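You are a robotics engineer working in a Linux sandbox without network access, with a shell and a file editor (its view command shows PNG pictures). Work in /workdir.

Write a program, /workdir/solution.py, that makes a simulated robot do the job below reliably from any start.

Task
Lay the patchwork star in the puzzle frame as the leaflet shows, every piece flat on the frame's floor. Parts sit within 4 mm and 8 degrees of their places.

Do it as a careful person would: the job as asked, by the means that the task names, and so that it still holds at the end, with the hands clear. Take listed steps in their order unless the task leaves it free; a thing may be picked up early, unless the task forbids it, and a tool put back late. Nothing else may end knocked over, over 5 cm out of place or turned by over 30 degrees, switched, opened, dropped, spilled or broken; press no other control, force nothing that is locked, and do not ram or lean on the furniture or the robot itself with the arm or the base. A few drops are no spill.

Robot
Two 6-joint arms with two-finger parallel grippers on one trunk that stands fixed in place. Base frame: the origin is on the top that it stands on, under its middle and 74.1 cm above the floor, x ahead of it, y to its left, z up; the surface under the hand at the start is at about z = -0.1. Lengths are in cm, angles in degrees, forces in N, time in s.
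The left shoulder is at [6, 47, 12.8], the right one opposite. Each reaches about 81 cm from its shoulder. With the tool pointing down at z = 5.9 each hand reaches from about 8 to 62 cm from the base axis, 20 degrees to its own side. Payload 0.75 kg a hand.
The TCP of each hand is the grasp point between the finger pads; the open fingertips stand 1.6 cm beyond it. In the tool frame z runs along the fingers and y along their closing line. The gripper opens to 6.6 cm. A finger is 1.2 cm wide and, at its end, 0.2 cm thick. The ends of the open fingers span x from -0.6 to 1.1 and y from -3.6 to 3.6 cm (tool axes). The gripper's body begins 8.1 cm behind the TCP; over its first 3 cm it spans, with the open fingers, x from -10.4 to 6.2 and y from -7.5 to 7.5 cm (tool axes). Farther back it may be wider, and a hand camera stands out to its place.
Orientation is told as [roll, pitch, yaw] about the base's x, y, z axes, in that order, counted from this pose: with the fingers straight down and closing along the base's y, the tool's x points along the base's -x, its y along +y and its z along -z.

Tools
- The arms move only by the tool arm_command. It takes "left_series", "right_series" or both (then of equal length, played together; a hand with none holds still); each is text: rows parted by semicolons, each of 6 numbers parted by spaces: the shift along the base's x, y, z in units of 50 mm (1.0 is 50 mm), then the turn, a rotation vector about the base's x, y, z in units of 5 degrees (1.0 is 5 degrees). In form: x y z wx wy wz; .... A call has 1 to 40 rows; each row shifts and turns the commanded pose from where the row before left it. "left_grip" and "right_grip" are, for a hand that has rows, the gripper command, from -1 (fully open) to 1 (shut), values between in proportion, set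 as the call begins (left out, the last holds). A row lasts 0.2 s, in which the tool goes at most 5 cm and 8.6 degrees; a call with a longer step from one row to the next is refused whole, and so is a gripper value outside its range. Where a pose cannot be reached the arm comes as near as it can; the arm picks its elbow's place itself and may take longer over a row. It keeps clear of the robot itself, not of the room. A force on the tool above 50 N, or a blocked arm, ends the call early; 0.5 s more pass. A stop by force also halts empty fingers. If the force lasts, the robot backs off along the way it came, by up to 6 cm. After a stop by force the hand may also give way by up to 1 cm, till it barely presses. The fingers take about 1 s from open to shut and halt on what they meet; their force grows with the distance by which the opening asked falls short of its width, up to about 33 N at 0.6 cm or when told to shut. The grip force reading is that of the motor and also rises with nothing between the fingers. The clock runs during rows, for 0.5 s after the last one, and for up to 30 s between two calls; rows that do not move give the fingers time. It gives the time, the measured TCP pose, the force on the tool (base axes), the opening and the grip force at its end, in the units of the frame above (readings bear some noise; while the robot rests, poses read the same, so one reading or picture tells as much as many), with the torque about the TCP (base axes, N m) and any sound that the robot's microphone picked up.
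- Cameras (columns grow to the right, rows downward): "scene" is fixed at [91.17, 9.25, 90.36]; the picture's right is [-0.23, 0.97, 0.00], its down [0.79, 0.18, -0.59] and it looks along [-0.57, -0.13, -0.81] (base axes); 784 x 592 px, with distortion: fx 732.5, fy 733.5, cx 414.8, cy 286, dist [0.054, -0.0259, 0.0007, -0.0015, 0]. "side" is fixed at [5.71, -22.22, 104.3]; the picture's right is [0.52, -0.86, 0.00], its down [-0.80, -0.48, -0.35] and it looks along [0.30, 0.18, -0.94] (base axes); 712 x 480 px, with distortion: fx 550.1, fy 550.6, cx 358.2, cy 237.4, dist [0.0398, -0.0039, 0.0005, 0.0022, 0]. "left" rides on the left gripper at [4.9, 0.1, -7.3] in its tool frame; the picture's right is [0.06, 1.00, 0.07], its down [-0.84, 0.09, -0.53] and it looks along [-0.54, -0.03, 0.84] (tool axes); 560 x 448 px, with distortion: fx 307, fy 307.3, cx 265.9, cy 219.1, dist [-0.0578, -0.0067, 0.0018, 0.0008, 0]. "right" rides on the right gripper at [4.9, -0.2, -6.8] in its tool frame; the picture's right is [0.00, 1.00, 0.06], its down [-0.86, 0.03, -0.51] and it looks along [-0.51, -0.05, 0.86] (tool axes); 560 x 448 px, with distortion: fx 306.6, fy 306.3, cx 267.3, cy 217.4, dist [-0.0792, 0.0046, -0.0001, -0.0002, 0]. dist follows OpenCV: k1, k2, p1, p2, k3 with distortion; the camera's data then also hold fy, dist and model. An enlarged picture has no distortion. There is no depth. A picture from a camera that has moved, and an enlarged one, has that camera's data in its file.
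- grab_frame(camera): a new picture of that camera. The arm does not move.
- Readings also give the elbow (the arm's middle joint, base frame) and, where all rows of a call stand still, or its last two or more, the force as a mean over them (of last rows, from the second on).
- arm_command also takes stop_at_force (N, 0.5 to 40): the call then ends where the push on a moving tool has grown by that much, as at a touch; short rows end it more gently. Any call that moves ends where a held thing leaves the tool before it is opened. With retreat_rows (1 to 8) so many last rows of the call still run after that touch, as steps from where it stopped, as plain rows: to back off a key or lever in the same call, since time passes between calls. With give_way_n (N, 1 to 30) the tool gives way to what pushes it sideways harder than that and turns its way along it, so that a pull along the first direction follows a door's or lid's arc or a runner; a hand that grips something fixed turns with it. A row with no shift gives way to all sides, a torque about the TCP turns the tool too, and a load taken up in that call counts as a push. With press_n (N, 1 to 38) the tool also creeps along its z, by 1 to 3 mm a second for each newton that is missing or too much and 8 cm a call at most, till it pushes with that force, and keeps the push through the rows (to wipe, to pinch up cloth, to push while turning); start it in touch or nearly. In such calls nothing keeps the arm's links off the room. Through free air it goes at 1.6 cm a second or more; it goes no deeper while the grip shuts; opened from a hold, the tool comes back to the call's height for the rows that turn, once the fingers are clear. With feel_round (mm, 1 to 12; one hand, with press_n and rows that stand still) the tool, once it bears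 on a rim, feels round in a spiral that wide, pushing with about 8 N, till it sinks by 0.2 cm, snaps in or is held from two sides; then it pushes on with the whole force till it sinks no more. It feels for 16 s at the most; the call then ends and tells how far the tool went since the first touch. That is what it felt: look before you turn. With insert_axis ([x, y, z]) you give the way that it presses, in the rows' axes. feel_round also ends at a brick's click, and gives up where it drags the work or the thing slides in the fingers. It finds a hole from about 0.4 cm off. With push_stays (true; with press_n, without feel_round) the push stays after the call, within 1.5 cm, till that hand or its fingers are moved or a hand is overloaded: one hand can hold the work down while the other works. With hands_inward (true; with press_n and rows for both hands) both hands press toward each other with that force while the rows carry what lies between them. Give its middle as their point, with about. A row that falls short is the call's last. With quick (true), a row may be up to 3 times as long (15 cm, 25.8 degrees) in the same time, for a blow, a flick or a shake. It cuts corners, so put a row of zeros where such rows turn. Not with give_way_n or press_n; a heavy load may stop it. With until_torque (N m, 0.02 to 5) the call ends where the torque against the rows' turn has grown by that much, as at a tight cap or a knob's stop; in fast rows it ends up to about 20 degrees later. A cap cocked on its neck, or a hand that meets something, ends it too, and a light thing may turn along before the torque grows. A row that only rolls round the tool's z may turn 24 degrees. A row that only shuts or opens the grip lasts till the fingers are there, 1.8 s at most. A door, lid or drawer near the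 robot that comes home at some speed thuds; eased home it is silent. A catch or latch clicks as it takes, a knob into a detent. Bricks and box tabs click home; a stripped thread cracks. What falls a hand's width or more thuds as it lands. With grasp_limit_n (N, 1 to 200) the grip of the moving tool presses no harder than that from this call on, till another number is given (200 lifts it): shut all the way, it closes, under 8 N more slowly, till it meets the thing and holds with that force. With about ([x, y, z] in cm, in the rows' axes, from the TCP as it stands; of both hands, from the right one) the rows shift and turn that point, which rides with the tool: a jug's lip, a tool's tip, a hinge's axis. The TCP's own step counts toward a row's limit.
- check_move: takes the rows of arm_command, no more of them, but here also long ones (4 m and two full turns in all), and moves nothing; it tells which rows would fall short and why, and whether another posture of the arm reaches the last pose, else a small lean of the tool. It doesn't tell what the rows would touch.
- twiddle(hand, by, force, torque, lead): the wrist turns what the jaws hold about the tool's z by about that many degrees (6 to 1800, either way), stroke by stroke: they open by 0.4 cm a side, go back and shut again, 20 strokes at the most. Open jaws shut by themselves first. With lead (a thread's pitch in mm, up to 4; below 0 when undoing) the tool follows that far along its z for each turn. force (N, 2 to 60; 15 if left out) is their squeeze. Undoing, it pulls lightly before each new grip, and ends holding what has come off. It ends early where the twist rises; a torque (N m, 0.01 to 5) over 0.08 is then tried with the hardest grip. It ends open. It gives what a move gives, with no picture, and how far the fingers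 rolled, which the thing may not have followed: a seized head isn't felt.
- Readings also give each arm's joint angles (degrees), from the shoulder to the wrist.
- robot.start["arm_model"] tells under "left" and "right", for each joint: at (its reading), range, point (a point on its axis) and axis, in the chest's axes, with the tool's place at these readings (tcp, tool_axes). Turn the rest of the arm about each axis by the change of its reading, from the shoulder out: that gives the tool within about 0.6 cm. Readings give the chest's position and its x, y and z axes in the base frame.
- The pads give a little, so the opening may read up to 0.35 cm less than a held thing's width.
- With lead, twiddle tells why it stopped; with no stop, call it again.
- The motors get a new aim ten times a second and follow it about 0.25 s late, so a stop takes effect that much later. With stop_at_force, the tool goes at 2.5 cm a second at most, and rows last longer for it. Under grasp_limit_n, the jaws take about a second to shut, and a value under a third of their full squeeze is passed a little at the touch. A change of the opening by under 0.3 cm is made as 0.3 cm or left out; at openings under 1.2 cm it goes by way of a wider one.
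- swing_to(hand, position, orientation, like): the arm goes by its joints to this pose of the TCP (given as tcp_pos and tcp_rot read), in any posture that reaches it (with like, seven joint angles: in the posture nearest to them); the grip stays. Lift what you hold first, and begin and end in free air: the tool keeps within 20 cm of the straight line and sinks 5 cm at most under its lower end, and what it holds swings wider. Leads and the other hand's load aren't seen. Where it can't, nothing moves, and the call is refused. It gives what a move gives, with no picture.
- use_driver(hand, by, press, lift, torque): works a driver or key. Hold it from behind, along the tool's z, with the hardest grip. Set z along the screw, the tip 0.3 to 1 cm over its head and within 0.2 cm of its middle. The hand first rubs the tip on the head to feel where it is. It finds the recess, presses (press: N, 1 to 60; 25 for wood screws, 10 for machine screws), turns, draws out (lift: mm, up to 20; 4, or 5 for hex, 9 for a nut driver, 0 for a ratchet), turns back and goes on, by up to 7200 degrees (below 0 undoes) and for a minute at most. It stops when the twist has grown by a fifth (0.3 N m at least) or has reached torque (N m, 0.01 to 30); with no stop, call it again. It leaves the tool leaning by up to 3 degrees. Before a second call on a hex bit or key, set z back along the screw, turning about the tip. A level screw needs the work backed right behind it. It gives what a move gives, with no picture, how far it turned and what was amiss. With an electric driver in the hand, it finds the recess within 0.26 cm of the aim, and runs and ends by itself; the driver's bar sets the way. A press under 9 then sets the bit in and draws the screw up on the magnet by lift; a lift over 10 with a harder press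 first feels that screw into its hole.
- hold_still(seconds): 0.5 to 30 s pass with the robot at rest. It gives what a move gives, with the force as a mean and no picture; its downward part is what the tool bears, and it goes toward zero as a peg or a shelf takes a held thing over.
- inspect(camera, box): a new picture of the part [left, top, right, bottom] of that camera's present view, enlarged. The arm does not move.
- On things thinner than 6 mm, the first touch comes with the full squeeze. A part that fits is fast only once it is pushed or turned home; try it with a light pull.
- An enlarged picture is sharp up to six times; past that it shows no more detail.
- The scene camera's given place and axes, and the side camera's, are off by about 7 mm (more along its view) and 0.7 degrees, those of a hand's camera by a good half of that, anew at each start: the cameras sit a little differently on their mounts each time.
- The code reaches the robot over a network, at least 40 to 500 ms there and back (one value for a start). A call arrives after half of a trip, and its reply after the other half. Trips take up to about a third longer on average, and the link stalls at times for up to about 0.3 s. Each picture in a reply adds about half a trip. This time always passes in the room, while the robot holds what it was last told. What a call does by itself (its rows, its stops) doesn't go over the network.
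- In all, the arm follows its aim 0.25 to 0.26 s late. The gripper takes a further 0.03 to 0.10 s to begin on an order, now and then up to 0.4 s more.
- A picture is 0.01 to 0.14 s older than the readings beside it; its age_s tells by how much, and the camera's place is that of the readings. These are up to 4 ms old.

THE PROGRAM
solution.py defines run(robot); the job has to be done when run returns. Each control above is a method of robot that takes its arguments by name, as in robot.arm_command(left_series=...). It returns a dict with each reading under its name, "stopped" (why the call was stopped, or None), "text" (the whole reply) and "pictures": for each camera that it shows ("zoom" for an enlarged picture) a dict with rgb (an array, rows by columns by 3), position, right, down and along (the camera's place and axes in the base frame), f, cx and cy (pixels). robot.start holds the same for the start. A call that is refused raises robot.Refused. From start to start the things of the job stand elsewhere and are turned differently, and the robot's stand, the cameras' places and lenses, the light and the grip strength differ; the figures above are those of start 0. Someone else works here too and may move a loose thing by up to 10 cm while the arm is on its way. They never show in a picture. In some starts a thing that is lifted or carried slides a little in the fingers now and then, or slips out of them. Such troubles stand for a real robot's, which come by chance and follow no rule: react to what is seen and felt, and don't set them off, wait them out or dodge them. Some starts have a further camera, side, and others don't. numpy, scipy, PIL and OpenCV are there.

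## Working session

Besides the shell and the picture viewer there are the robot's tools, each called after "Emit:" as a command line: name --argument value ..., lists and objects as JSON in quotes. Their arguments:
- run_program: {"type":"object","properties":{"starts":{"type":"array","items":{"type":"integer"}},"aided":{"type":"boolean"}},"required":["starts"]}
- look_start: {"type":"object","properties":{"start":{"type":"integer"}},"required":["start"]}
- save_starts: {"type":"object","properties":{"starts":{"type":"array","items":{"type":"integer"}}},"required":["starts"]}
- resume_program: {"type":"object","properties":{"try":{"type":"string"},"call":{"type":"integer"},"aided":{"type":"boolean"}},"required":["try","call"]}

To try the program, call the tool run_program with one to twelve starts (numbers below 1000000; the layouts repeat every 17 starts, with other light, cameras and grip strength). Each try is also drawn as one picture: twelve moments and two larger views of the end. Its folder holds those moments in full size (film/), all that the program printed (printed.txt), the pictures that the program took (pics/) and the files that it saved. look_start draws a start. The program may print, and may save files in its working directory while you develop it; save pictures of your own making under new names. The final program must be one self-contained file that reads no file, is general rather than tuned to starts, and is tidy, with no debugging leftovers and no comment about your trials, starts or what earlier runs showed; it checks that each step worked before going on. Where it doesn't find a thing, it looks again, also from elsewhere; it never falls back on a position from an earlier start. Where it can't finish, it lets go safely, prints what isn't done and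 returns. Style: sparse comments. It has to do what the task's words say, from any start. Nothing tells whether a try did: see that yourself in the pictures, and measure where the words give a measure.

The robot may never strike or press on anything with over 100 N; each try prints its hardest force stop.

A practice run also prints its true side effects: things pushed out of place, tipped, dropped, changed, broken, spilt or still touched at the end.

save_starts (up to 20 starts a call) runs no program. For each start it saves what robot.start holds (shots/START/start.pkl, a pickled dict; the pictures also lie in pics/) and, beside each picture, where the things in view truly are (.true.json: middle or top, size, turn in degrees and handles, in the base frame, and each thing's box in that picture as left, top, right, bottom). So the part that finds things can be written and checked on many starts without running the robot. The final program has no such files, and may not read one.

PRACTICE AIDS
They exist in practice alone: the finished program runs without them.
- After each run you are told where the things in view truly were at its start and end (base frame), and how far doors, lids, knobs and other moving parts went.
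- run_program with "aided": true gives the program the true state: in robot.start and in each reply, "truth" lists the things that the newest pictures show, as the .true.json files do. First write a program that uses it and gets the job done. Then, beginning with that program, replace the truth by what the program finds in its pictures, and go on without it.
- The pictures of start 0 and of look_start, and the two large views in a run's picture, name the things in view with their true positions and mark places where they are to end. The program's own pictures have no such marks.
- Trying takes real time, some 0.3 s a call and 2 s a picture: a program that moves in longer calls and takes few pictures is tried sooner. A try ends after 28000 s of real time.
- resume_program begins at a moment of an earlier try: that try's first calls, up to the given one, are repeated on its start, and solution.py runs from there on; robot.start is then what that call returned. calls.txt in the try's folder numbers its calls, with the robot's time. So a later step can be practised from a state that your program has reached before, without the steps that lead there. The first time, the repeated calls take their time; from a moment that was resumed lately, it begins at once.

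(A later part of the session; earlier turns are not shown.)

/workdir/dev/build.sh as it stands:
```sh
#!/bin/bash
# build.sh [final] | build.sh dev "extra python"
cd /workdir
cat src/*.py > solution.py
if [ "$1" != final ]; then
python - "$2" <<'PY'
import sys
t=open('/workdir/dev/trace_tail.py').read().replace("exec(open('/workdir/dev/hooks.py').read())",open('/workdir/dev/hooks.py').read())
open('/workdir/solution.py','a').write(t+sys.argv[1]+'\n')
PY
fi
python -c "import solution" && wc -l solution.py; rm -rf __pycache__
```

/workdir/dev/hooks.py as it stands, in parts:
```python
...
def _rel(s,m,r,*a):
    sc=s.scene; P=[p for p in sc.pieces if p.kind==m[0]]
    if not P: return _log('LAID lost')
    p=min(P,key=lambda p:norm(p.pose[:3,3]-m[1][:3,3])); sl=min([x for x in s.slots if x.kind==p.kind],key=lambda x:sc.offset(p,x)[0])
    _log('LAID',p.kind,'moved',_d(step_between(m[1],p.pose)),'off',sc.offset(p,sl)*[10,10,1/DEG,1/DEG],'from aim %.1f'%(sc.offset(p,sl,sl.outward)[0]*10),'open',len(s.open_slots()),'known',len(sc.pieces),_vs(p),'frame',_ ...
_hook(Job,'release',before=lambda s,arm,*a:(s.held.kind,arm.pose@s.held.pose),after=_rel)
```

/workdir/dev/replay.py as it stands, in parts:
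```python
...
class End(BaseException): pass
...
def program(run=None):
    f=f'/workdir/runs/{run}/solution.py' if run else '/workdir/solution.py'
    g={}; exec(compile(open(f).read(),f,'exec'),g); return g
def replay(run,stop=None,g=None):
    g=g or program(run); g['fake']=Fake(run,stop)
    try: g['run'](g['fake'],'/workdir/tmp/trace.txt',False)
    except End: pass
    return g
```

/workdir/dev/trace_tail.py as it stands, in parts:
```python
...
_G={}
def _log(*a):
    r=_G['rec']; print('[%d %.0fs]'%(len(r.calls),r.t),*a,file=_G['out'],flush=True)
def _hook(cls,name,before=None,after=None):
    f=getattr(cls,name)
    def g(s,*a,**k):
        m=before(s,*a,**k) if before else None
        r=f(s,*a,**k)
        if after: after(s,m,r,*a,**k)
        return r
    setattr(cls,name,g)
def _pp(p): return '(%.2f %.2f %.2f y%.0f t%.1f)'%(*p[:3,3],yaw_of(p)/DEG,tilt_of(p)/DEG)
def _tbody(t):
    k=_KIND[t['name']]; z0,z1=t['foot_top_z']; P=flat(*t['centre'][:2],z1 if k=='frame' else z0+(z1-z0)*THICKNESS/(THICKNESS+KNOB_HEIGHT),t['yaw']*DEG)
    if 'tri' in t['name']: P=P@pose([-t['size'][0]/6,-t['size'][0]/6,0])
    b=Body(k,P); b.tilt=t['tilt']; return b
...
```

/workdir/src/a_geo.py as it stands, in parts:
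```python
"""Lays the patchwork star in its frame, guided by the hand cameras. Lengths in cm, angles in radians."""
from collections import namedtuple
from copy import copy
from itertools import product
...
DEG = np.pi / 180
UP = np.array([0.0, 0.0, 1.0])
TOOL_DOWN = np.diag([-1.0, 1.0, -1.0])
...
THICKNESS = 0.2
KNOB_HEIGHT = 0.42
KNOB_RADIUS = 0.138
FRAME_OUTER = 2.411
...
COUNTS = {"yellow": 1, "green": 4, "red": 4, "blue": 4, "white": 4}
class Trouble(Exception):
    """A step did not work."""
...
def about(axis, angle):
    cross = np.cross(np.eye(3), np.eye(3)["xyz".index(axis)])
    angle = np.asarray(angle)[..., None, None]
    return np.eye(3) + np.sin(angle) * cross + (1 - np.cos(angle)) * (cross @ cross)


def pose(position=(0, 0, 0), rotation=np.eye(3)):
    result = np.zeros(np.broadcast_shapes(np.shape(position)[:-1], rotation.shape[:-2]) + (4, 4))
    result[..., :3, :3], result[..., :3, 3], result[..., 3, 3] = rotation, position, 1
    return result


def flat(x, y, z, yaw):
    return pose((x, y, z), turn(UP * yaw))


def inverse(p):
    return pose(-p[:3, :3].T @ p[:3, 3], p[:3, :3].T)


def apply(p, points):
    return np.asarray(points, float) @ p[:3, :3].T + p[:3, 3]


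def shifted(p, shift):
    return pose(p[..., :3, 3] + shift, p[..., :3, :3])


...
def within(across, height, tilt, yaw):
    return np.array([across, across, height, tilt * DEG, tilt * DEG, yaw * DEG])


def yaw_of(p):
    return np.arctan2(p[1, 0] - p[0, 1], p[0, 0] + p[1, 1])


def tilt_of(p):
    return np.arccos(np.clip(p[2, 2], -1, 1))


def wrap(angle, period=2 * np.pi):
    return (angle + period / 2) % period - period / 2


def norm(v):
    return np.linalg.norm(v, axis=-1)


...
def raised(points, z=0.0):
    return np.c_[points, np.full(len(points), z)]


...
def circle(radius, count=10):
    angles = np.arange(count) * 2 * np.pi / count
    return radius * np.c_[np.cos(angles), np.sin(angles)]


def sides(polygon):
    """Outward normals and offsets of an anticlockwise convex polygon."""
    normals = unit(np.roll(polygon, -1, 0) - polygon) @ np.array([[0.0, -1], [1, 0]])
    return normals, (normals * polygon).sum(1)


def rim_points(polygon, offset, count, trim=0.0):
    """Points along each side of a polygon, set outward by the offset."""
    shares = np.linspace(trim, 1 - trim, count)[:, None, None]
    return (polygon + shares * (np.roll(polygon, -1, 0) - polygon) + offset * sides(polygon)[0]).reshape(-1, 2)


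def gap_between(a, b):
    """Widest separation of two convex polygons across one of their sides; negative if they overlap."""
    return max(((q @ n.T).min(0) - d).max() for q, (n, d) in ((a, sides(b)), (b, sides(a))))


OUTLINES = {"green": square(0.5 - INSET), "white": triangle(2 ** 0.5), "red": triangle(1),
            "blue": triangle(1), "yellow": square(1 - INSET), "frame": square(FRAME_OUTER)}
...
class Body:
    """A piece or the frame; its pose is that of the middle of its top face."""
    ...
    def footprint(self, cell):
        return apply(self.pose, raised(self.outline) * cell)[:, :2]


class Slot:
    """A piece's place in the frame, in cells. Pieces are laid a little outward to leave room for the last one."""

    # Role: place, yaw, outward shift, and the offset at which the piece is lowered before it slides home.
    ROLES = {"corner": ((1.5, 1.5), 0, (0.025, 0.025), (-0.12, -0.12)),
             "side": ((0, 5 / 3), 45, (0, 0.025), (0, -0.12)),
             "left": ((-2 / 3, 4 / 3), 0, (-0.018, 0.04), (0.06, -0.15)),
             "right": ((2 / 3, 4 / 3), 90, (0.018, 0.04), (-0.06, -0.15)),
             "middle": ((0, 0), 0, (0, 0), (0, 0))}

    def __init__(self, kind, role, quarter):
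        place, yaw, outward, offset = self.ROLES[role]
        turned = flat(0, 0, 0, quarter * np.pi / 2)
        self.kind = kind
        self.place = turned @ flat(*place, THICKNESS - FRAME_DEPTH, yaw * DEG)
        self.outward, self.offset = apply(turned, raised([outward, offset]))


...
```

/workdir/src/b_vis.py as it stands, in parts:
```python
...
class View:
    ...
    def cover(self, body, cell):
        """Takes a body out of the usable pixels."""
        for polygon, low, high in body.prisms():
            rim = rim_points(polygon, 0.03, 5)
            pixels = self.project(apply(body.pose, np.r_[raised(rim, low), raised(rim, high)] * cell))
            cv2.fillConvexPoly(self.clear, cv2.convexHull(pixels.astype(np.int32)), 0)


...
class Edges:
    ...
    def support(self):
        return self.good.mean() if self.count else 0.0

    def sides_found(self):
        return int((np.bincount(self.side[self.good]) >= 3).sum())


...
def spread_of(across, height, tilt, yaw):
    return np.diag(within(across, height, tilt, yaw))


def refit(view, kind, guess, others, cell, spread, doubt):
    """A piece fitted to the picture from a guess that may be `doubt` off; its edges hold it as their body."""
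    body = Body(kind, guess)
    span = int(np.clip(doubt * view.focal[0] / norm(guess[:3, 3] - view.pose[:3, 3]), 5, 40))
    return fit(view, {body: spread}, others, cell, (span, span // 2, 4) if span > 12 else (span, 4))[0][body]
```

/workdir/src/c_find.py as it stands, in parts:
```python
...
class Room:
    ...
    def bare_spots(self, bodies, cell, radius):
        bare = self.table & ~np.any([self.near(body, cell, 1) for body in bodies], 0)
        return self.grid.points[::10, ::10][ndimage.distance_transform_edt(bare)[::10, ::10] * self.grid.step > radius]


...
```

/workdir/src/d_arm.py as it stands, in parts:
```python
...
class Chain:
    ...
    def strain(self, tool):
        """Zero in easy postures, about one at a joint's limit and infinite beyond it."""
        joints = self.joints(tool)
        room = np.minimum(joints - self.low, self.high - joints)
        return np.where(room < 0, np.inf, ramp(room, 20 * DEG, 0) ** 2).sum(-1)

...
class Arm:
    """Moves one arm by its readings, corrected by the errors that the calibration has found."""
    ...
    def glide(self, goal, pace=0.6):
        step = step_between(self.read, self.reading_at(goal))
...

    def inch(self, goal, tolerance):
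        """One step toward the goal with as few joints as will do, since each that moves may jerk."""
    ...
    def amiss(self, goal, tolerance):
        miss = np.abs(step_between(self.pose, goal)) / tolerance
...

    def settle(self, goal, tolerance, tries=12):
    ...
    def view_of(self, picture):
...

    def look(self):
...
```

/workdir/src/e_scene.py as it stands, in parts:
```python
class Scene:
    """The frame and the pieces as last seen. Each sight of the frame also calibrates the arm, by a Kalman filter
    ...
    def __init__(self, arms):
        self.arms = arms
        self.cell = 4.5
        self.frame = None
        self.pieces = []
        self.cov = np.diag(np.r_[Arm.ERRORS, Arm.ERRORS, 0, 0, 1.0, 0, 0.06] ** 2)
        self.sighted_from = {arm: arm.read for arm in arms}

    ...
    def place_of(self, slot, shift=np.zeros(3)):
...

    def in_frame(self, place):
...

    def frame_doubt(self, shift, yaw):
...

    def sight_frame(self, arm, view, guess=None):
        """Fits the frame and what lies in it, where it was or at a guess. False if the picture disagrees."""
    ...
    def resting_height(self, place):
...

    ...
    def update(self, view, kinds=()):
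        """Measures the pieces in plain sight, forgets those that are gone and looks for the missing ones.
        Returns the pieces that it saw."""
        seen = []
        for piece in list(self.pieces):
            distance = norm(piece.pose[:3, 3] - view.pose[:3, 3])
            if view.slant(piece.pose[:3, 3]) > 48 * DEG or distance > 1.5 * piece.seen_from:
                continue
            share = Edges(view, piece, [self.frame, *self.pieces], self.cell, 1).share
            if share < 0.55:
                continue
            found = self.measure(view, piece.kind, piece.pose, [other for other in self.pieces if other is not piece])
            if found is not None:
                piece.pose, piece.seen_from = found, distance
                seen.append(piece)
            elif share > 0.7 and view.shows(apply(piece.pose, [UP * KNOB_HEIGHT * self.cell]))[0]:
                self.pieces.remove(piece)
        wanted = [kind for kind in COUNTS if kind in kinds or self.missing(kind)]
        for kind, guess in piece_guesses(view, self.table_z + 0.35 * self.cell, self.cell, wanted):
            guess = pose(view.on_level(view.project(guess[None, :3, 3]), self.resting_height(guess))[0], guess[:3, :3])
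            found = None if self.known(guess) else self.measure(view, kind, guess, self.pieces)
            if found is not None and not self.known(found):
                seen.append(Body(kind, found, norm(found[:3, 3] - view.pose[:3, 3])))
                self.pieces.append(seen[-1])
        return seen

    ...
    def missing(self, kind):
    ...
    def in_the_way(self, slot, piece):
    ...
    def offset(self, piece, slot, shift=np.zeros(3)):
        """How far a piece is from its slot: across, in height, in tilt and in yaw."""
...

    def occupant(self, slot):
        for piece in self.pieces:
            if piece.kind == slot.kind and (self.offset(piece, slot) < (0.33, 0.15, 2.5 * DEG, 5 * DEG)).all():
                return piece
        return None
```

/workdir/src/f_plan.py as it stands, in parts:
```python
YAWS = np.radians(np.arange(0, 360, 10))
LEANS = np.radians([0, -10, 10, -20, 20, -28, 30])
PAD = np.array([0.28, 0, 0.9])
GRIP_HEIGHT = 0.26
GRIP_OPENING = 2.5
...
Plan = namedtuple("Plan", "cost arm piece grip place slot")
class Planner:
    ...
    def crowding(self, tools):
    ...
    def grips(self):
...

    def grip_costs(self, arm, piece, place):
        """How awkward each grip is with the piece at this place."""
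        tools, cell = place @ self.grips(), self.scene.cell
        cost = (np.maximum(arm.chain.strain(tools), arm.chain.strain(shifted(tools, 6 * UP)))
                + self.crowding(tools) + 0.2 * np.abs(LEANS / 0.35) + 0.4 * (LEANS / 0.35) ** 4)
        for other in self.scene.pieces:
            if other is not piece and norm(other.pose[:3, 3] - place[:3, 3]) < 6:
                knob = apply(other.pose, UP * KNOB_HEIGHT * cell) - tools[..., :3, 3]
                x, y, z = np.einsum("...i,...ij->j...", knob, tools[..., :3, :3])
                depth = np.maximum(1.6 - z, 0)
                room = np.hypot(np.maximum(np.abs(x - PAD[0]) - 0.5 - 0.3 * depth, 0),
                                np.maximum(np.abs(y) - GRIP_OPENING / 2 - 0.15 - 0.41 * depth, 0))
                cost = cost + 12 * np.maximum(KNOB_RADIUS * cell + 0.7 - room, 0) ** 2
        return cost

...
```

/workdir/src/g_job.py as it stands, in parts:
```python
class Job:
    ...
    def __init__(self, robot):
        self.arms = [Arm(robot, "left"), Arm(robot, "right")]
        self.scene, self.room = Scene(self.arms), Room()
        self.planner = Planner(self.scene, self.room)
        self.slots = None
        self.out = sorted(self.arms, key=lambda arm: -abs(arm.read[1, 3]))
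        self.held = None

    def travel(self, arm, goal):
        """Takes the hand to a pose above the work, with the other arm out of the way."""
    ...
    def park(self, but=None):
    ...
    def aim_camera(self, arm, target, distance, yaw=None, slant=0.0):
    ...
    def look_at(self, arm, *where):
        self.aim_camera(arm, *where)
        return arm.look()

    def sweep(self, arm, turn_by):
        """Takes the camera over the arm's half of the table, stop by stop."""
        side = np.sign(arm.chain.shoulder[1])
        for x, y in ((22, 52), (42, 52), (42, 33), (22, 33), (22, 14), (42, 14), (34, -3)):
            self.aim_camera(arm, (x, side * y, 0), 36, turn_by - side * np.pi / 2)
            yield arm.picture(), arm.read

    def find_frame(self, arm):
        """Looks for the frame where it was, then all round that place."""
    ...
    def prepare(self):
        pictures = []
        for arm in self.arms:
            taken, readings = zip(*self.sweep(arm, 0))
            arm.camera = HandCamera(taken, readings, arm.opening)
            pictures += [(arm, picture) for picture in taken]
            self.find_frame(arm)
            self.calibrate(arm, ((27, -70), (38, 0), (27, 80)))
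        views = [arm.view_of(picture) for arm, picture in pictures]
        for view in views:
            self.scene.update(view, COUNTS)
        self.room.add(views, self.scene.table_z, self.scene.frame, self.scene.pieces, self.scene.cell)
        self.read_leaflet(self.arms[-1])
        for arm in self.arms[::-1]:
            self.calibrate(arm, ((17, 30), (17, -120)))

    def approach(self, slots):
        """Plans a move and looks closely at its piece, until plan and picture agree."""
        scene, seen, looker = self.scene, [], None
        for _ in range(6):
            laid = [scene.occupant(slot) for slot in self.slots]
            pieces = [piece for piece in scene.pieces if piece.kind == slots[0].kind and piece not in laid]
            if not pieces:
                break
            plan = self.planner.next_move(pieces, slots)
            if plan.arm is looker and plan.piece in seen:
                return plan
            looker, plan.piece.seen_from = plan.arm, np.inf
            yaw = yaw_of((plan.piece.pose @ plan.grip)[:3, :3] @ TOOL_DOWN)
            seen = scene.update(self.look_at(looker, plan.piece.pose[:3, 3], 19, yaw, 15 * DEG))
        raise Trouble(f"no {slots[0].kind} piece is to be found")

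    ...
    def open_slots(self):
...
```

View /workdir/tmp/a.png

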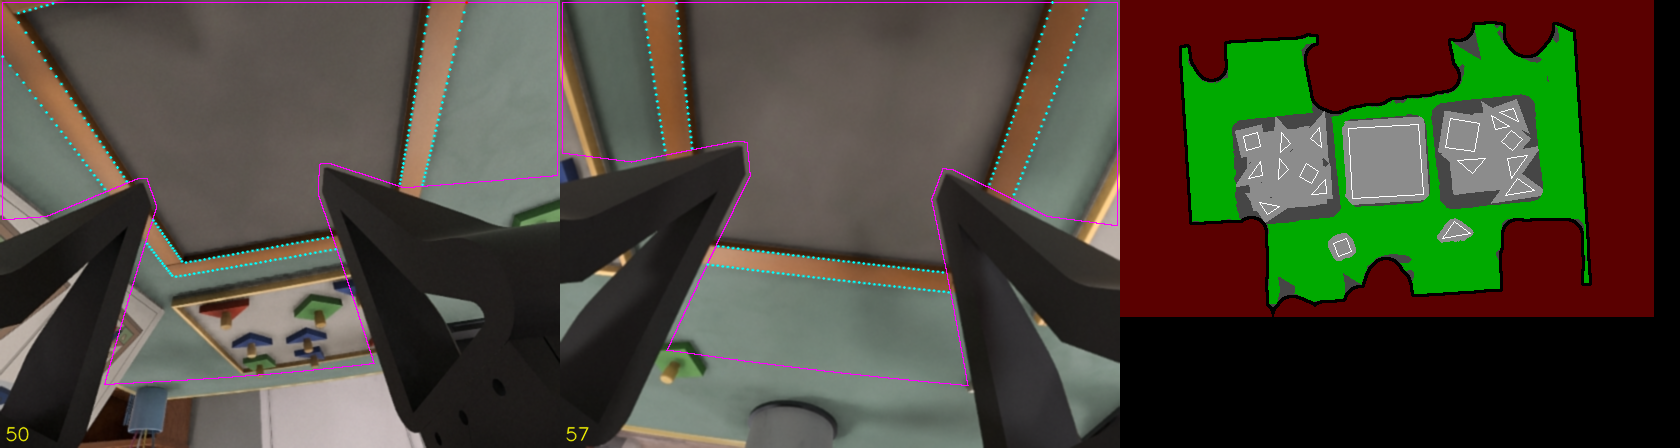

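```bash
cd /workdir && python - <<'E'
p='src/f_plan.py'; s=open(p).read()
s=s[:s.index('    def grip_costs(')]+'''    def awkwardness(self, arm, piece, tools):
        """The cost of tool poses that hold the piece at one place, from posture and from things close by."""
        cell, middle = self.scene.cell, tools.reshape(-1, 4, 4)[:, :3, 3].mean(0)
        cost = np.maximum(arm.chain.strain(tools), arm.chain.strain(shifted(tools, 6 * UP))) + self.crowding(tools)
        for other in self.scene.pieces:
            if other is not piece and norm(other.pose[:3, 3] - middle) < 6.5:
                knob = apply(other.pose, UP * KNOB_HEIGHT * cell) - tools[..., :3, 3]
                x, y, z = np.einsum("...i,...ij->j...", knob, tools[..., :3, :3])
                depth = np.maximum(1.6 - z, 0)
                room = np.hypot(np.maximum(np.abs(x - PAD[0]) - 0.5 - 0.3 * depth, 0),
                                np.maximum(np.abs(y) - GRIP_OPENING / 2 - 0.15 - 0.41 * depth, 0))
                cost = cost + 12 * np.maximum(KNOB_RADIUS * cell + 0.7 - room, 0) ** 2
        return cost

    def grip_costs(self, arm, piece, place):
        return self.awkwardness(arm, piece, place @ self.grips()) + 0.2 * np.abs(LEANS / 0.35) + 0.4 * (LEANS / 0.35) ** 4

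    def places(self, piece, slot):
        return [self.scene.place_of(slot) @ flat(0, 0, 0, yaw) for yaw in np.arange(0, 6, piece.period)]

    def stops(self, piece):
        """Free places for setting a piece down: on the bare table, or in the middle of the frame."""
        scene, cell = self.scene, self.scene.cell
        others = [other for other in scene.pieces if other is not piece]
        radius = norm(piece.outline).max() * cell
        spots = self.room.bare_spots([scene.frame, *others], cell, radius + 0.5)
        stops = sorted(raised(spots, scene.table_z + THICKNESS * cell), key=lambda stop: abs(stop[1]) + 0.3 * abs(stop[0] - 25))
        middle = np.r_[scene.frame.pose[:2, 3], scene.resting_height(scene.frame.pose)]
        free = all(gap_between(circle(radius, 16) + middle[:2], other.footprint(cell)) > 0.7 for other in others)
        return stops[:60] + [middle] * free

    def direct(self, piece, slot):
        plans = []
        for arm in self.scene.arms:
            taking = self.grip_costs(arm, piece, piece.pose)
            for place in self.places(piece, slot):
                cost = taking + self.grip_costs(arm, piece, place)
                way = 0.01 * norm(place[:3, 3] - piece.pose[:3, 3]) + 0.05 * abs(wrap(yaw_of(place) - yaw_of(piece.pose)))
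                plans.append(Plan(cost.min() + way, arm, piece, self.grips().reshape(-1, 4, 4)[cost.argmin()], place, slot))
        plan = min(plans, key=itemgetter(0))
        return plan._replace(cost=np.inf) if self.scene.in_the_way(slot, piece) else plan

    def by_way_of_a_stop(self, piece, slot):
        """A plan to set the piece down where it can be taken again, turned or by the other arm."""
        arms = self.scene.arms
        turned = (np.arange(len(YAWS))[:, None] + np.arange(len(YAWS))) % len(YAWS)
        taking = {arm: self.grip_costs(arm, piece, piece.pose) for arm in arms}
        laying = {arm: np.min([self.grip_costs(arm, piece, place) for place in self.places(piece, slot)], 0) if slot else 0
                  for arm in arms}
        plans = [Plan(np.inf, None, piece, None, None, None)]
        for stop in self.stops(piece):
            there = {arm: self.grip_costs(arm, piece, pose(stop))[turned] for arm in arms}
            onward = np.min([(there[arm] + laying[arm]).min((1, 2)) for arm in arms], 0)
            way = 0.01 * (norm(stop - piece.pose[:3, 3]) + norm(stop - self.scene.frame.pose[:3, 3]))
            for arm in arms:
                cost = there[arm] + taking[arm] + onward[:, None, None]
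                yaw, *grip = np.unravel_index(cost.argmin(), cost.shape)
                plans.append(Plan(cost.min() + way + 2, arm, piece, self.grips()[tuple(grip)], flat(*stop, YAWS[yaw]), None))
        return min(plans, key=itemgetter(0))

    def next_move(self, pieces, slots):
        """The easiest move of the best pairing of pieces and slots; a piece astray in the frame goes first."""
        for piece, slot in product(pieces, slots):
            if self.scene.nearly_in(piece, slot) and not self.scene.in_the_way(slot, piece):
                pieces, slots = [piece], [slot]
        plans = [[self.direct(piece, slot) for slot in slots] for piece in pieces]
        pairs = zip(*linear_sum_assignment([[min(plan.cost, 5) for plan in row] for row in plans]))
        plan = min((plans[row][column] for row, column in pairs),
                   key=lambda plan: (not self.scene.in_frame(plan.piece.pose), plan.cost))
        blocking = self.scene.in_the_way(plan.slot, plan.piece)
        if blocking:
            plan = self.by_way_of_a_stop(max(blocking, key=lambda piece: piece.pose[2, 3]), None)
        elif plan.cost > 2.5:
            plan = min(plan, self.by_way_of_a_stop(plan.piece, plan.slot), key=itemgetter(0))
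        if plan.cost > 40:
            raise Trouble(f"a {plan.piece.kind} piece or its place is out of reach")
        return plan

    def onward(self, plan, held, slots):
        """The plan made anew for a piece that is already in the fingers."""
        grip = inverse(held.pose)
        options = [(0, place, slot) for slot in slots if slot.kind == held.kind and not self.scene.in_the_way(slot, held)
                   for place in self.places(held, slot)]
        options += [(4 + 0.01 * abs(stop[1]), flat(*stop, yaw), None) for stop in self.stops(held) for yaw in YAWS[::4]]
        plans = [Plan(cost + self.awkwardness(plan.arm, held, place @ grip), plan.arm, plan.piece, grip, place, slot)
                 for cost, place, slot in options]
        return min([plan._replace(cost=20, place=plan.piece.pose, slot=None), *plans], key=itemgetter(0))
'''
open(p,'w').write(s.rstrip()+'\n\n\n')

p='src/e_scene.py'; s=open(p).read()
s=s[:s.index('    def occupant(')]+'''    def nearly_in(self, piece, slot):
        return (self.offset(piece, slot) < (0.7, 0.3, 4 * DEG, 12 * DEG)).all()

    def occupant(self, slot):
        for piece in self.pieces:
            if piece.kind == slot.kind and (self.offset(piece, slot) < (0.34, 0.15, 2.5 * DEG, 5 * DEG)).all():
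                return piece
        return None

    def clearance(self, pieces, place):
        """The narrowest gap between these pieces and the middle square, were it at this place."""
        rims = np.vstack([rim_points(piece.footprint(self.cell), 0, 6) for piece in pieces])
        return np.abs(apply(inverse(place), raised(rims))[:, :2]).max(1).min() - OUTLINES["yellow"].max() * self.cell

    def aim_for(self, slot):
        """Where to put a piece: outward against its neighbours or, for the last one, amid the room they leave."""
        laid = [piece for piece in self.pieces if self.in_frame(piece.pose)]
        if slot.outward.any() or not laid:
            return self.place_of(slot, slot.outward)
        steps = np.linspace(-1, 1, 9)
        options = [(self.place_of(slot) @ flat(0.12 * x, 0.12 * y, 0, yaw * DEG), 0.03 * norm([x, y, yaw]) ** 2)
                   for x, y, yaw in product(steps, steps, steps[::2])]
        return max(options, key=lambda option: self.clearance(laid, option[0]) - option[1])[0]
'''
s=s.replace('''                self.pieces.remove(piece)
''','''                self.pieces.remove(piece)
                self.lost_at[piece.kind] = piece.pose[:3, 3]
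''').replace('''        self.pieces = []
''','''        self.pieces = []
        self.lost_at = {}
''')
open(p,'w').write(s.rstrip()+'\n\n\n')

p='src/a_geo.py'; s=open(p).read()
s=s.replace("(0.025, 0.025)","(0.033, 0.033)").replace("(0, 0.025)","(0, 0.035)").replace("(-0.018, 0.04)","(-0.018, 0.043)").replace("(0.018, 0.04)","(0.018, 0.043)")
s=s.replace("from collections import namedtuple\n","from collections import Counter, namedtuple\nfrom contextlib import suppress\n")
open(p,'w').write(s)

p='src/g_job.py'; s=open(p).read()
s=s.replace('''        self.held = None

    def travel''','''        self.held = self.plan = None
        self.layings = Counter()
        self.setbacks = (Trouble, robot.Refused)

    def travel''').replace("self.slots = None","self.slots = []")
s=s.replace('''        self.aim_camera(arm, *where)
        return arm.look()
''','''        self.aim_camera(arm, *where)
        return self.sight_held(arm) if self.held else arm.look()
''')
s=s[:s.index('    def approach(')]+'''    def survey(self, arm, target, *how):
        """Looks at a place and brings the scene up to date. Returns the pieces seen."""
        view = self.look_at(arm, target, *how)
        if self.scene.in_frame(pose(target)) and not self.scene.sight_frame(arm, view):
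            raise Trouble("the frame is not where it was")
        return self.scene.update(view)

    def search(self, kind):
        """Looks for a missing piece where it was last, then over the whole table."""
        scene = self.scene
        place = scene.lost_at.get(kind, scene.frame.pose[:3, 3])
        arms = sorted(self.arms, key=lambda arm: norm(arm.chain.shoulder - place) - 20 * (arm in self.out))
        for distance, yaw in ((27, None), (27, 90 * DEG), (27, -90 * DEG), (19, 0), (19, 180 * DEG)):
            self.survey(arms[0], place, distance, yaw)
            if not scene.missing(kind):
                return
        for turn_by, arm in product((90 * DEG, 150 * DEG), arms):
            for picture, _ in self.sweep(arm, turn_by * np.sign(arm.chain.shoulder[1]), 28):
                scene.update(arm.view_of(picture))
                if not scene.missing(kind):
                    return
        raise Trouble(f"a {kind} piece is not to be found")

    def approach(self):
        """Plans a move and looks closely at its piece, until plan and picture agree. None if no move is left."""
        scene, seen, looker = self.scene, [], None
        for attempt in range(8):
            slots = self.due_slots()
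            if not slots:
                return None
            if scene.missing(slots[0].kind):
                self.search(slots[0].kind)
                continue
            laid = [scene.occupant(slot) for slot in self.slots if slot not in slots]
            plan = self.planner.next_move([p for p in scene.pieces if p.kind == slots[0].kind and p not in laid], slots)
            if plan.arm is looker and plan.piece in seen:
                return plan
            looker, plan.piece.seen_from = plan.arm, np.inf
            yaw = yaw_of((plan.piece.pose @ plan.grip)[:3, :3] @ TOOL_DOWN) + max(attempt - 2, 0)
            seen = self.survey(looker, plan.piece.pose[:3, 3], 19, yaw, 15 * DEG)
        raise Trouble("no piece shows clearly enough to be taken")

    def take(self, plan):
        arm, piece, scene = plan.arm, plan.piece, self.scene
        self.travel(arm, piece.pose @ shifted(plan.grip, 3.3 * UP))
        arm.grip(GRIP_OPENING)
        for _ in range(3):
            before = piece.pose
            self.sight_piece(arm, piece, spread_of(0.3, 0.3, 0.5 + tilt_of(before) / DEG / 3, 2))
            arm.settle(piece.pose @ shifted(plan.grip, 2.2 * UP), within(0.15, 0.4, 1.5, 1.5))
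            if norm(piece.pose[:3, 3] - before[:3, 3]) < 0.3:
                break
        arm.settle(piece.pose @ plan.grip, within(0.13, 0.13, 1.2, 1.5), 8)
        if arm.amiss(piece.pose @ plan.grip, within(0.35, 0.4, 5, 10)).any():
            raise Trouble("the fingers did not get round the knob")
        arm.grip(0)
        if abs(arm.opening - 2 * KNOB_RADIUS * scene.cell) > 0.5:
            raise Trouble("the fingers missed the knob")
        self.sight_piece(arm, piece, spread_of(0.2, 0.05, 1, 3))
        scene.pieces.remove(piece)
        self.held = Body(piece.kind, inverse(arm.pose) @ piece.pose)

    def sight_piece(self, arm, piece, spread):
        others = [self.scene.frame, *(other for other in self.scene.pieces if other is not piece)]
        edges = refit(arm.look(), piece.kind, piece.pose, others, self.scene.cell, spread, 2 * spread[0, 0])
        if edges.support() < 0.6 or edges.sides_found() < 2:
            raise Trouble("the piece is not where it was")
        piece.pose = edges.body.pose

    def sight_held(self, arm):
        """Measures how the piece sits in the fingers. Returns the view of everything else."""
        view, cell, held = arm.look(), self.scene.cell, self.held
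        edges = refit(view, held.kind, arm.pose @ held.pose, [], cell, spread_of(0.05, 0.03, 0.5, 1), 0.2)
        for tilt, yaw in product(np.radians([0, -20, 20]), np.radians([0, -25, 25])):
            if edges.support() < 0.8:
                guess = arm.pose @ pose(PAD, about("y", tilt)) @ pose(-PAD) @ held.pose @ flat(0, 0, 0, yaw)
                slid = refit(view, held.kind, guess, [], cell, spread_of(0.2, 0.3, 6, 8), 0.9)
                between_pads = abs(apply(inverse(arm.pose) @ slid.body.pose, UP * GRIP_HEIGHT * cell)[1]) < 0.15
                if between_pads and slid.support() > edges.support() + 0.1:
                    edges = slid
        if edges.support() < 0.5 or arm.opening < 0.5:
            raise Trouble("the piece is not in the fingers as it was")
        held.pose = inverse(arm.pose) @ edges.body.pose
        view.cover(edges.body, cell)
        return view

    def sight_work(self, arm):
        if not self.scene.sight_frame(arm, self.sight_held(arm)):
            raise Trouble("the frame is not where it was")

    def goal(self, height, offset=np.zeros(3)):
        """The tool's pose that has the held piece at this height over its planned place."""
        scene, place = self.scene, self.plan.place
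        if self.plan.slot:
            aim = scene.aim_for(self.plan.slot)
            yaw = yaw_of(place) - yaw_of(aim)
            place = aim @ flat(0, 0, 0, yaw - wrap(yaw, self.held.period))
        return shifted(place, height * UP + scene.frame.pose[:3, :3] @ offset * scene.cell) @ inverse(self.held.pose)

    def lay(self):
        """Lowers the piece clear of its neighbours, then slides it home just above the frame's floor."""
        arm, slot = self.plan.arm, self.plan.slot
        if arm.amiss(self.goal(0), within(0.9, 0.4, 5, 14)).any():
            self.travel(arm, self.goal(self.CARRY, slot.offset))
            self.sight_work(arm)
            arm.settle(self.goal(self.CARRY - 0.6, slot.offset), within(0.2, 0.4, 1.5, 1))
            arm.glide(self.goal(THICKNESS * self.scene.cell + 0.8, slot.offset))
            self.sight_work(arm)
            self.lower(arm, slot.offset)
        if slot.offset.any():
            arm.settle(self.goal(0.17), within(0.07, 0.13, 1.5, 0.7), 8)
        arm.settle(self.goal(0.1), within(0.25, 0.16, 3, 3), 3)
        self.layings[slot] += 1
        self.release(arm)

    def lower(self, arm, offset):
        """Takes the piece down past its neighbours' edges; lifts and aims it anew if it comes to rest on one."""
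        rim, tight = THICKNESS * self.scene.cell, not offset.any()
        exact = 0.05 if tight else 0.13
        for _ in range(6):
            arm.settle(self.goal(rim + (0.2 if tight else 0.35), offset), within(exact, 0.13, 0.9, 0.6), 20)
            arm.inch(self.goal(rim - 0.25, offset), within(exact, 0.15, 1.2, 0.5))
            arm.settle(self.goal(0.3, offset), within(0.15, 0.18, 1.5, 0.8), 3)
            if tight:
                self.sight_work(arm)
            corners = apply(arm.pose @ self.held.pose, raised(self.held.outline) * self.scene.cell)
            if corners[:, 2].max() < self.scene.resting_height(self.scene.frame.pose) + rim - 0.15:
                return
            arm.settle(self.goal(rim + 0.5, offset), within(0.2, 0.2, 1.5, 1), 5)
            self.sight_work(arm)
        raise Trouble("the piece does not go down into its place")

    def set_down(self):
        arm = self.plan.arm
        self.travel(arm, self.goal(self.CARRY))
        if self.scene.in_frame(self.plan.place):
            self.sight_work(arm)
        else:
            with suppress(Trouble):
                self.sight_held(arm)
        arm.glide(self.goal(1.5))
        arm.glide(self.goal(0.5))
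        arm.settle(self.goal(0.05), within(0.3, 0.12, 2, 3), 3)
        self.release(arm)

    def let_go(self, arm):
        arm.grip(max(GRIP_OPENING, min(arm.opening + 1, Arm.OPEN)))
        arm.glide(arm.pose @ pose(-3 * UP))
        arm.grip(Arm.OPEN)

    def release(self, arm):
        """Lets go, backs off and looks at how the piece lies."""
        piece, self.held = Body(self.held.kind, arm.pose @ self.held.pose), None
        self.scene.pieces.append(piece)
        self.scene.cov += self.scene.frame_doubt(0.1, 0.5)
        self.let_go(arm)
        self.survey(arm, piece.pose[:3, 3], 18, None, 15 * DEG)

    def due_slots(self):
        """The open slots of the leaflet's present step, with those whose piece crowds the empty middle."""
        scene, slots = self.scene, []
        for slot in self.slots:
            piece = scene.occupant(slot)
            if not piece or (self.layings[slot] < 3 and not scene.occupant(self.slots[-1])
                             and scene.clearance([piece], scene.frame.pose) < 0.09):
                slots.append(slot)
        return [slot for slot in slots if slot.kind == slots[0].kind]

    def inspect(self):
        """Looks the star over from several sides. True if every piece was seen in its place."""
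        arm, seen = self.out[-1], []
        for piece in self.scene.pieces:
            piece.seen_from = np.inf
        for yaw in np.radians([-90, 90, 0, 180]):
            seen += self.survey(arm, self.scene.frame.pose[:3, 3], 24, yaw, 10 * DEG)
            if all(self.scene.occupant(slot) in seen for slot in self.slots):
                return True
        return False

    def recover(self, in_a_row):
        """Takes stock after a setback: what is in the fingers, and where the frame is."""
        arm = self.out[-1]
        if self.held:
            arm.grip(0)
        if self.held and arm.opening < 0.5:
            self.scene.lost_at[self.held.kind] = np.r_[arm.pose[:2, 3], self.scene.resting_height(arm.pose)]
            self.held = None
        if self.held and in_a_row > 2:
            self.plan = self.plan._replace(place=self.plan.piece.pose, slot=None)
            return
        if not self.held:
            self.let_go(arm)
        self.find_frame(arm)
        if self.held:
            self.plan = self.planner.onward(self.plan, self.held, self.due_slots())

    def build(self):
        in_a_row = 0
        for _ in range(70):
            try:
                if in_a_row:
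                    self.recover(in_a_row)
                if not self.held:
                    self.plan = self.approach()
                    if self.plan:
                        self.take(self.plan)
                    elif self.inspect():
                        return
                if self.held:
                    (self.lay if self.plan.slot else self.set_down)()
                in_a_row = 0
            except self.setbacks:
                in_a_row += 1
                if in_a_row > 5:
                    raise
        raise Trouble("the pieces do not stay in their places")

    def withdraw(self):
        """Puts back what is still in the fingers and takes the hands away."""
        if self.held:
            self.plan = self.plan._replace(place=self.plan.piece.pose, slot=None)
            with suppress(*self.setbacks):
                self.set_down()
        for _ in range(2):
            with suppress(*self.setbacks):
                for arm in self.out:
                    if arm.opening < Arm.OPEN - 1:
                        self.let_go(arm)
                self.park()


def run(robot):
    job = Job(robot)
    try:
        job.prepare()
        job.build()
        print("The star is laid.")
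    except job.setbacks as trouble:
        unlaid = Counter(slot.kind for slot in job.slots if not job.scene.occupant(slot)) if job.slots else COUNTS
        print(f"Not finished: {trouble}. Pieces not in place: {dict(unlaid)}.")
    finally:
        job.withdraw()
'''
open(p,'w').write(s)

p='dev/hooks.py'; s=open(p).read()
s=s.replace("'open',len(s.open_slots())","'clear %.1f'%(sc.clearance([p],sc.frame.pose)*10),'open',sum(not sc.occupant(x) for x in s.slots)")
s+='''
_hook(Job,'recover',before=lambda s,n:_log('RECOVER',n,s.held and s.held.kind))
_hook(Job,'search',before=lambda s,k:_log('SEARCH',k,s.scene.lost_at.get(k)))
_hook(Job,'lower',before=lambda s,arm,o:None if o.any() else _log('  HOLE %.1f'%(10*s.scene.clearance([p for p in s.scene.pieces if s.scene.in_frame(p.pose)],s.scene.aim_for(s.plan.slot)))))
_hook(Scene,'update',before=lambda s,*a:list(s.pieces),after=lambda s,m,r,*a:[_log('  GONE' if p in m else '  NEW',p.kind,_pp(p.pose)) for p in set(m)^set(s.pieces) if _G['job'].slots])
def _insp(s,m,r):
    _log('INSPECT',r,[None if not s.scene.occupant(x) else round(10*s.scene.offset(s.scene.occupant(x),x)[0],1) for x in s.slots])
_hook(Job,'inspect',after=_insp)
def _end(s,*a):
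    rec=_G['rec']
    if not rec.start.get('truth'): return
    T=[_tbody(t) for t in rec.grab_frame(camera='scene')['truth'] if t['name'] in _KIND]
    sc=Scene(s.arms); sc.frame=[t for t in T if t.kind=='frame'][0]; sc.cell=[t for t in rec.truth if t['name']=='puzzle frame'][0]['size'][0]/2/FRAME_OUTER
    O=np.array([min([sc.offset(t,x)*[10,10,0,1/DEG]+[0,0,t.tilt,0] for x in s.slots if x.kind==t.kind],key=lambda o:o[0]) for t in T if t.kind!='frame'])
    _log('TRUTH',len(O),O[:,0].round(1),'max',O.max(0)); print('truth max',O.max(0))
_hook(Job,'withdraw',after=_end)
'''
open(p,'w').write(s)
E
dev/build.sh dev && cat > dev/plansim.py <<'E'
import sys,time
from replay import *
g=program(); 
class Done(BaseException): pass
def b(s): raise End()
g['Job'].build=b; g['Job'].withdraw=lambda s:None
replay(sys.argv[1],None,g); job=g['_G']['job']; sc=job.scene; pl=job.planner
for i in range(30):
    slots=job.due_slots()
    if not slots: break
    laid=[sc.occupant(x) for x in job.slots if x not in slots]; t=time.time()
    p=pl.next_move([p for p in sc.pieces if p.kind==slots[0].kind and p not in laid],slots)
    print(p.piece.kind,p.arm.side,g['_pp'](p.piece.pose),g['_pp'](p.place),bool(p.slot),'%.2f'%p.cost,'%.1fs'%(time.time()-t),end=' ')
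    sc.pieces.remove(p.piece); t=time.time()
    q=pl.onward(p,g['Body'](p.piece.kind,g['inverse'](p.grip)),slots); print('onward %.2f'%q.cost,bool(q.slot),'%.1fs'%(time.time()-t)); t=time.time()
    p.piece.pose=sc.aim_for(p.slot) if p.slot else p.place; sc.pieces.append(p.piece)
print(time.time()-t)
E
cd dev && python plansim.py 015_start4
```

```text
1569 solution.py
green left (33.02 23.48 0.98 y59 t0.2) (29.70 6.68 1.91 y93 t0.0) True 0.20 0.2s onward 0.00 True 0.3s
green left (42.61 40.60 0.89 y14 t0.1) (42.85 7.46 1.91 y3 t0.0) True 0.34 0.1s onward 0.00 True 0.3s
green right (42.89 -37.42 0.87 y49 t0.1) (43.63 -5.69 1.91 y93 t0.0) True 0.54 0.0s onward 0.00 True 0.3s
green left (10.85 13.43 0.50 y20 t0.0) (30.48 -6.48 1.91 y3 t0.0) True 0.69 0.0s onward 0.13 True 0.3s
white right (35.79 -38.51 0.88 y-170 t0.1) (37.10 -6.82 1.91 y-132 t0.0) True 0.35 0.1s onward 0.00 True 0.3s
white right (28.59 -39.55 0.88 y144 t0.0) (29.36 0.06 1.91 y138 t0.0) True 0.40 0.0s onward 0.00 True 0.3s
white right (35.82 -25.30 0.85 y-43 t0.0) (43.97 0.93 1.91 y-42 t0.0) True 1.55 0.0s onward 0.05 True 0.3s
white right (15.67 -20.57 0.59 y144 t0.1) (36.23 7.80 1.91 y48 t0.0) True 1.75 0.0s onward 0.12 True 0.3s
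red right (47.97 -33.41 0.81 y-77 t0.0) (39.94 -5.18 1.91 y-177 t0.0) True 0.38 0.1s onward 0.00 True 0.3s
red right (50.86 -36.95 0.78 y110 t0.0) (30.99 -2.78 1.91 y93 t0.0) True 0.41 0.0s onward 0.00 True 0.3s
red left (43.71 20.98 0.78 y-131 t0.0) (42.34 3.76 1.91 y-87 t0.0) True 0.46 0.0s onward 0.00 True 0.3s
red left (22.72 35.57 0.84 y-56 t0.0) (33.39 6.16 1.91 y3 t0.0) True 0.63 0.0s onward 0.00 True 0.3s
blue left (42.33 30.99 0.72 y41 t0.0) (39.24 6.51 1.91 y93 t0.0) True 0.29 0.1s onward 0.00 True 0.3s
blue left (34.38 31.53 0.77 y44 t0.0) (30.64 3.07 1.91 y-177 t0.0) True 0.41 0.0s onward 0.00 True 0.3s
blue left (28.40 19.87 0.84 y4 t0.1) (34.09 -5.53 1.91 y-87 t0.0) True 0.97 0.0s onward 0.38 True 0.3s
blue left (33.45 39.04 0.87 y11 t0.1) (42.68 -2.08 1.91 y3 t0.0) True 1.66 0.0s onward 0.03 True 0.3s
yellow right (44.51 -22.59 1.00 y81 t0.0) (36.66 0.49 1.91 y93 t0.0) True 0.50 0.0s onward 0.00 True 0.2s
0.2586390972137451
```

```bash
cd /workdir && python - <<'E'
p='src/g_job.py'; s=open(p).read()
s=s.replace("def sweep(self, arm, turn_by):","def sweep(self, arm, yaw, distance):").replace("(x, side * y, 0), 36, turn_by - side * np.pi / 2)","(x, side * y, 0), distance, side * yaw)")
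s=s.replace("self.sweep(arm, 0))","self.sweep(arm, -90 * DEG, 36))")
s=s.replace("for turn_by, arm in product((90 * DEG, 150 * DEG), arms):","for yaw, arm in product((0, 70 * DEG), arms):").replace("self.sweep(arm, turn_by * np.sign(arm.chain.shoulder[1]), 28)","self.sweep(arm, yaw, 28)")
open(p,'w').write(s)
E
dev/build.sh dev
```

```text
1569 solution.py
```

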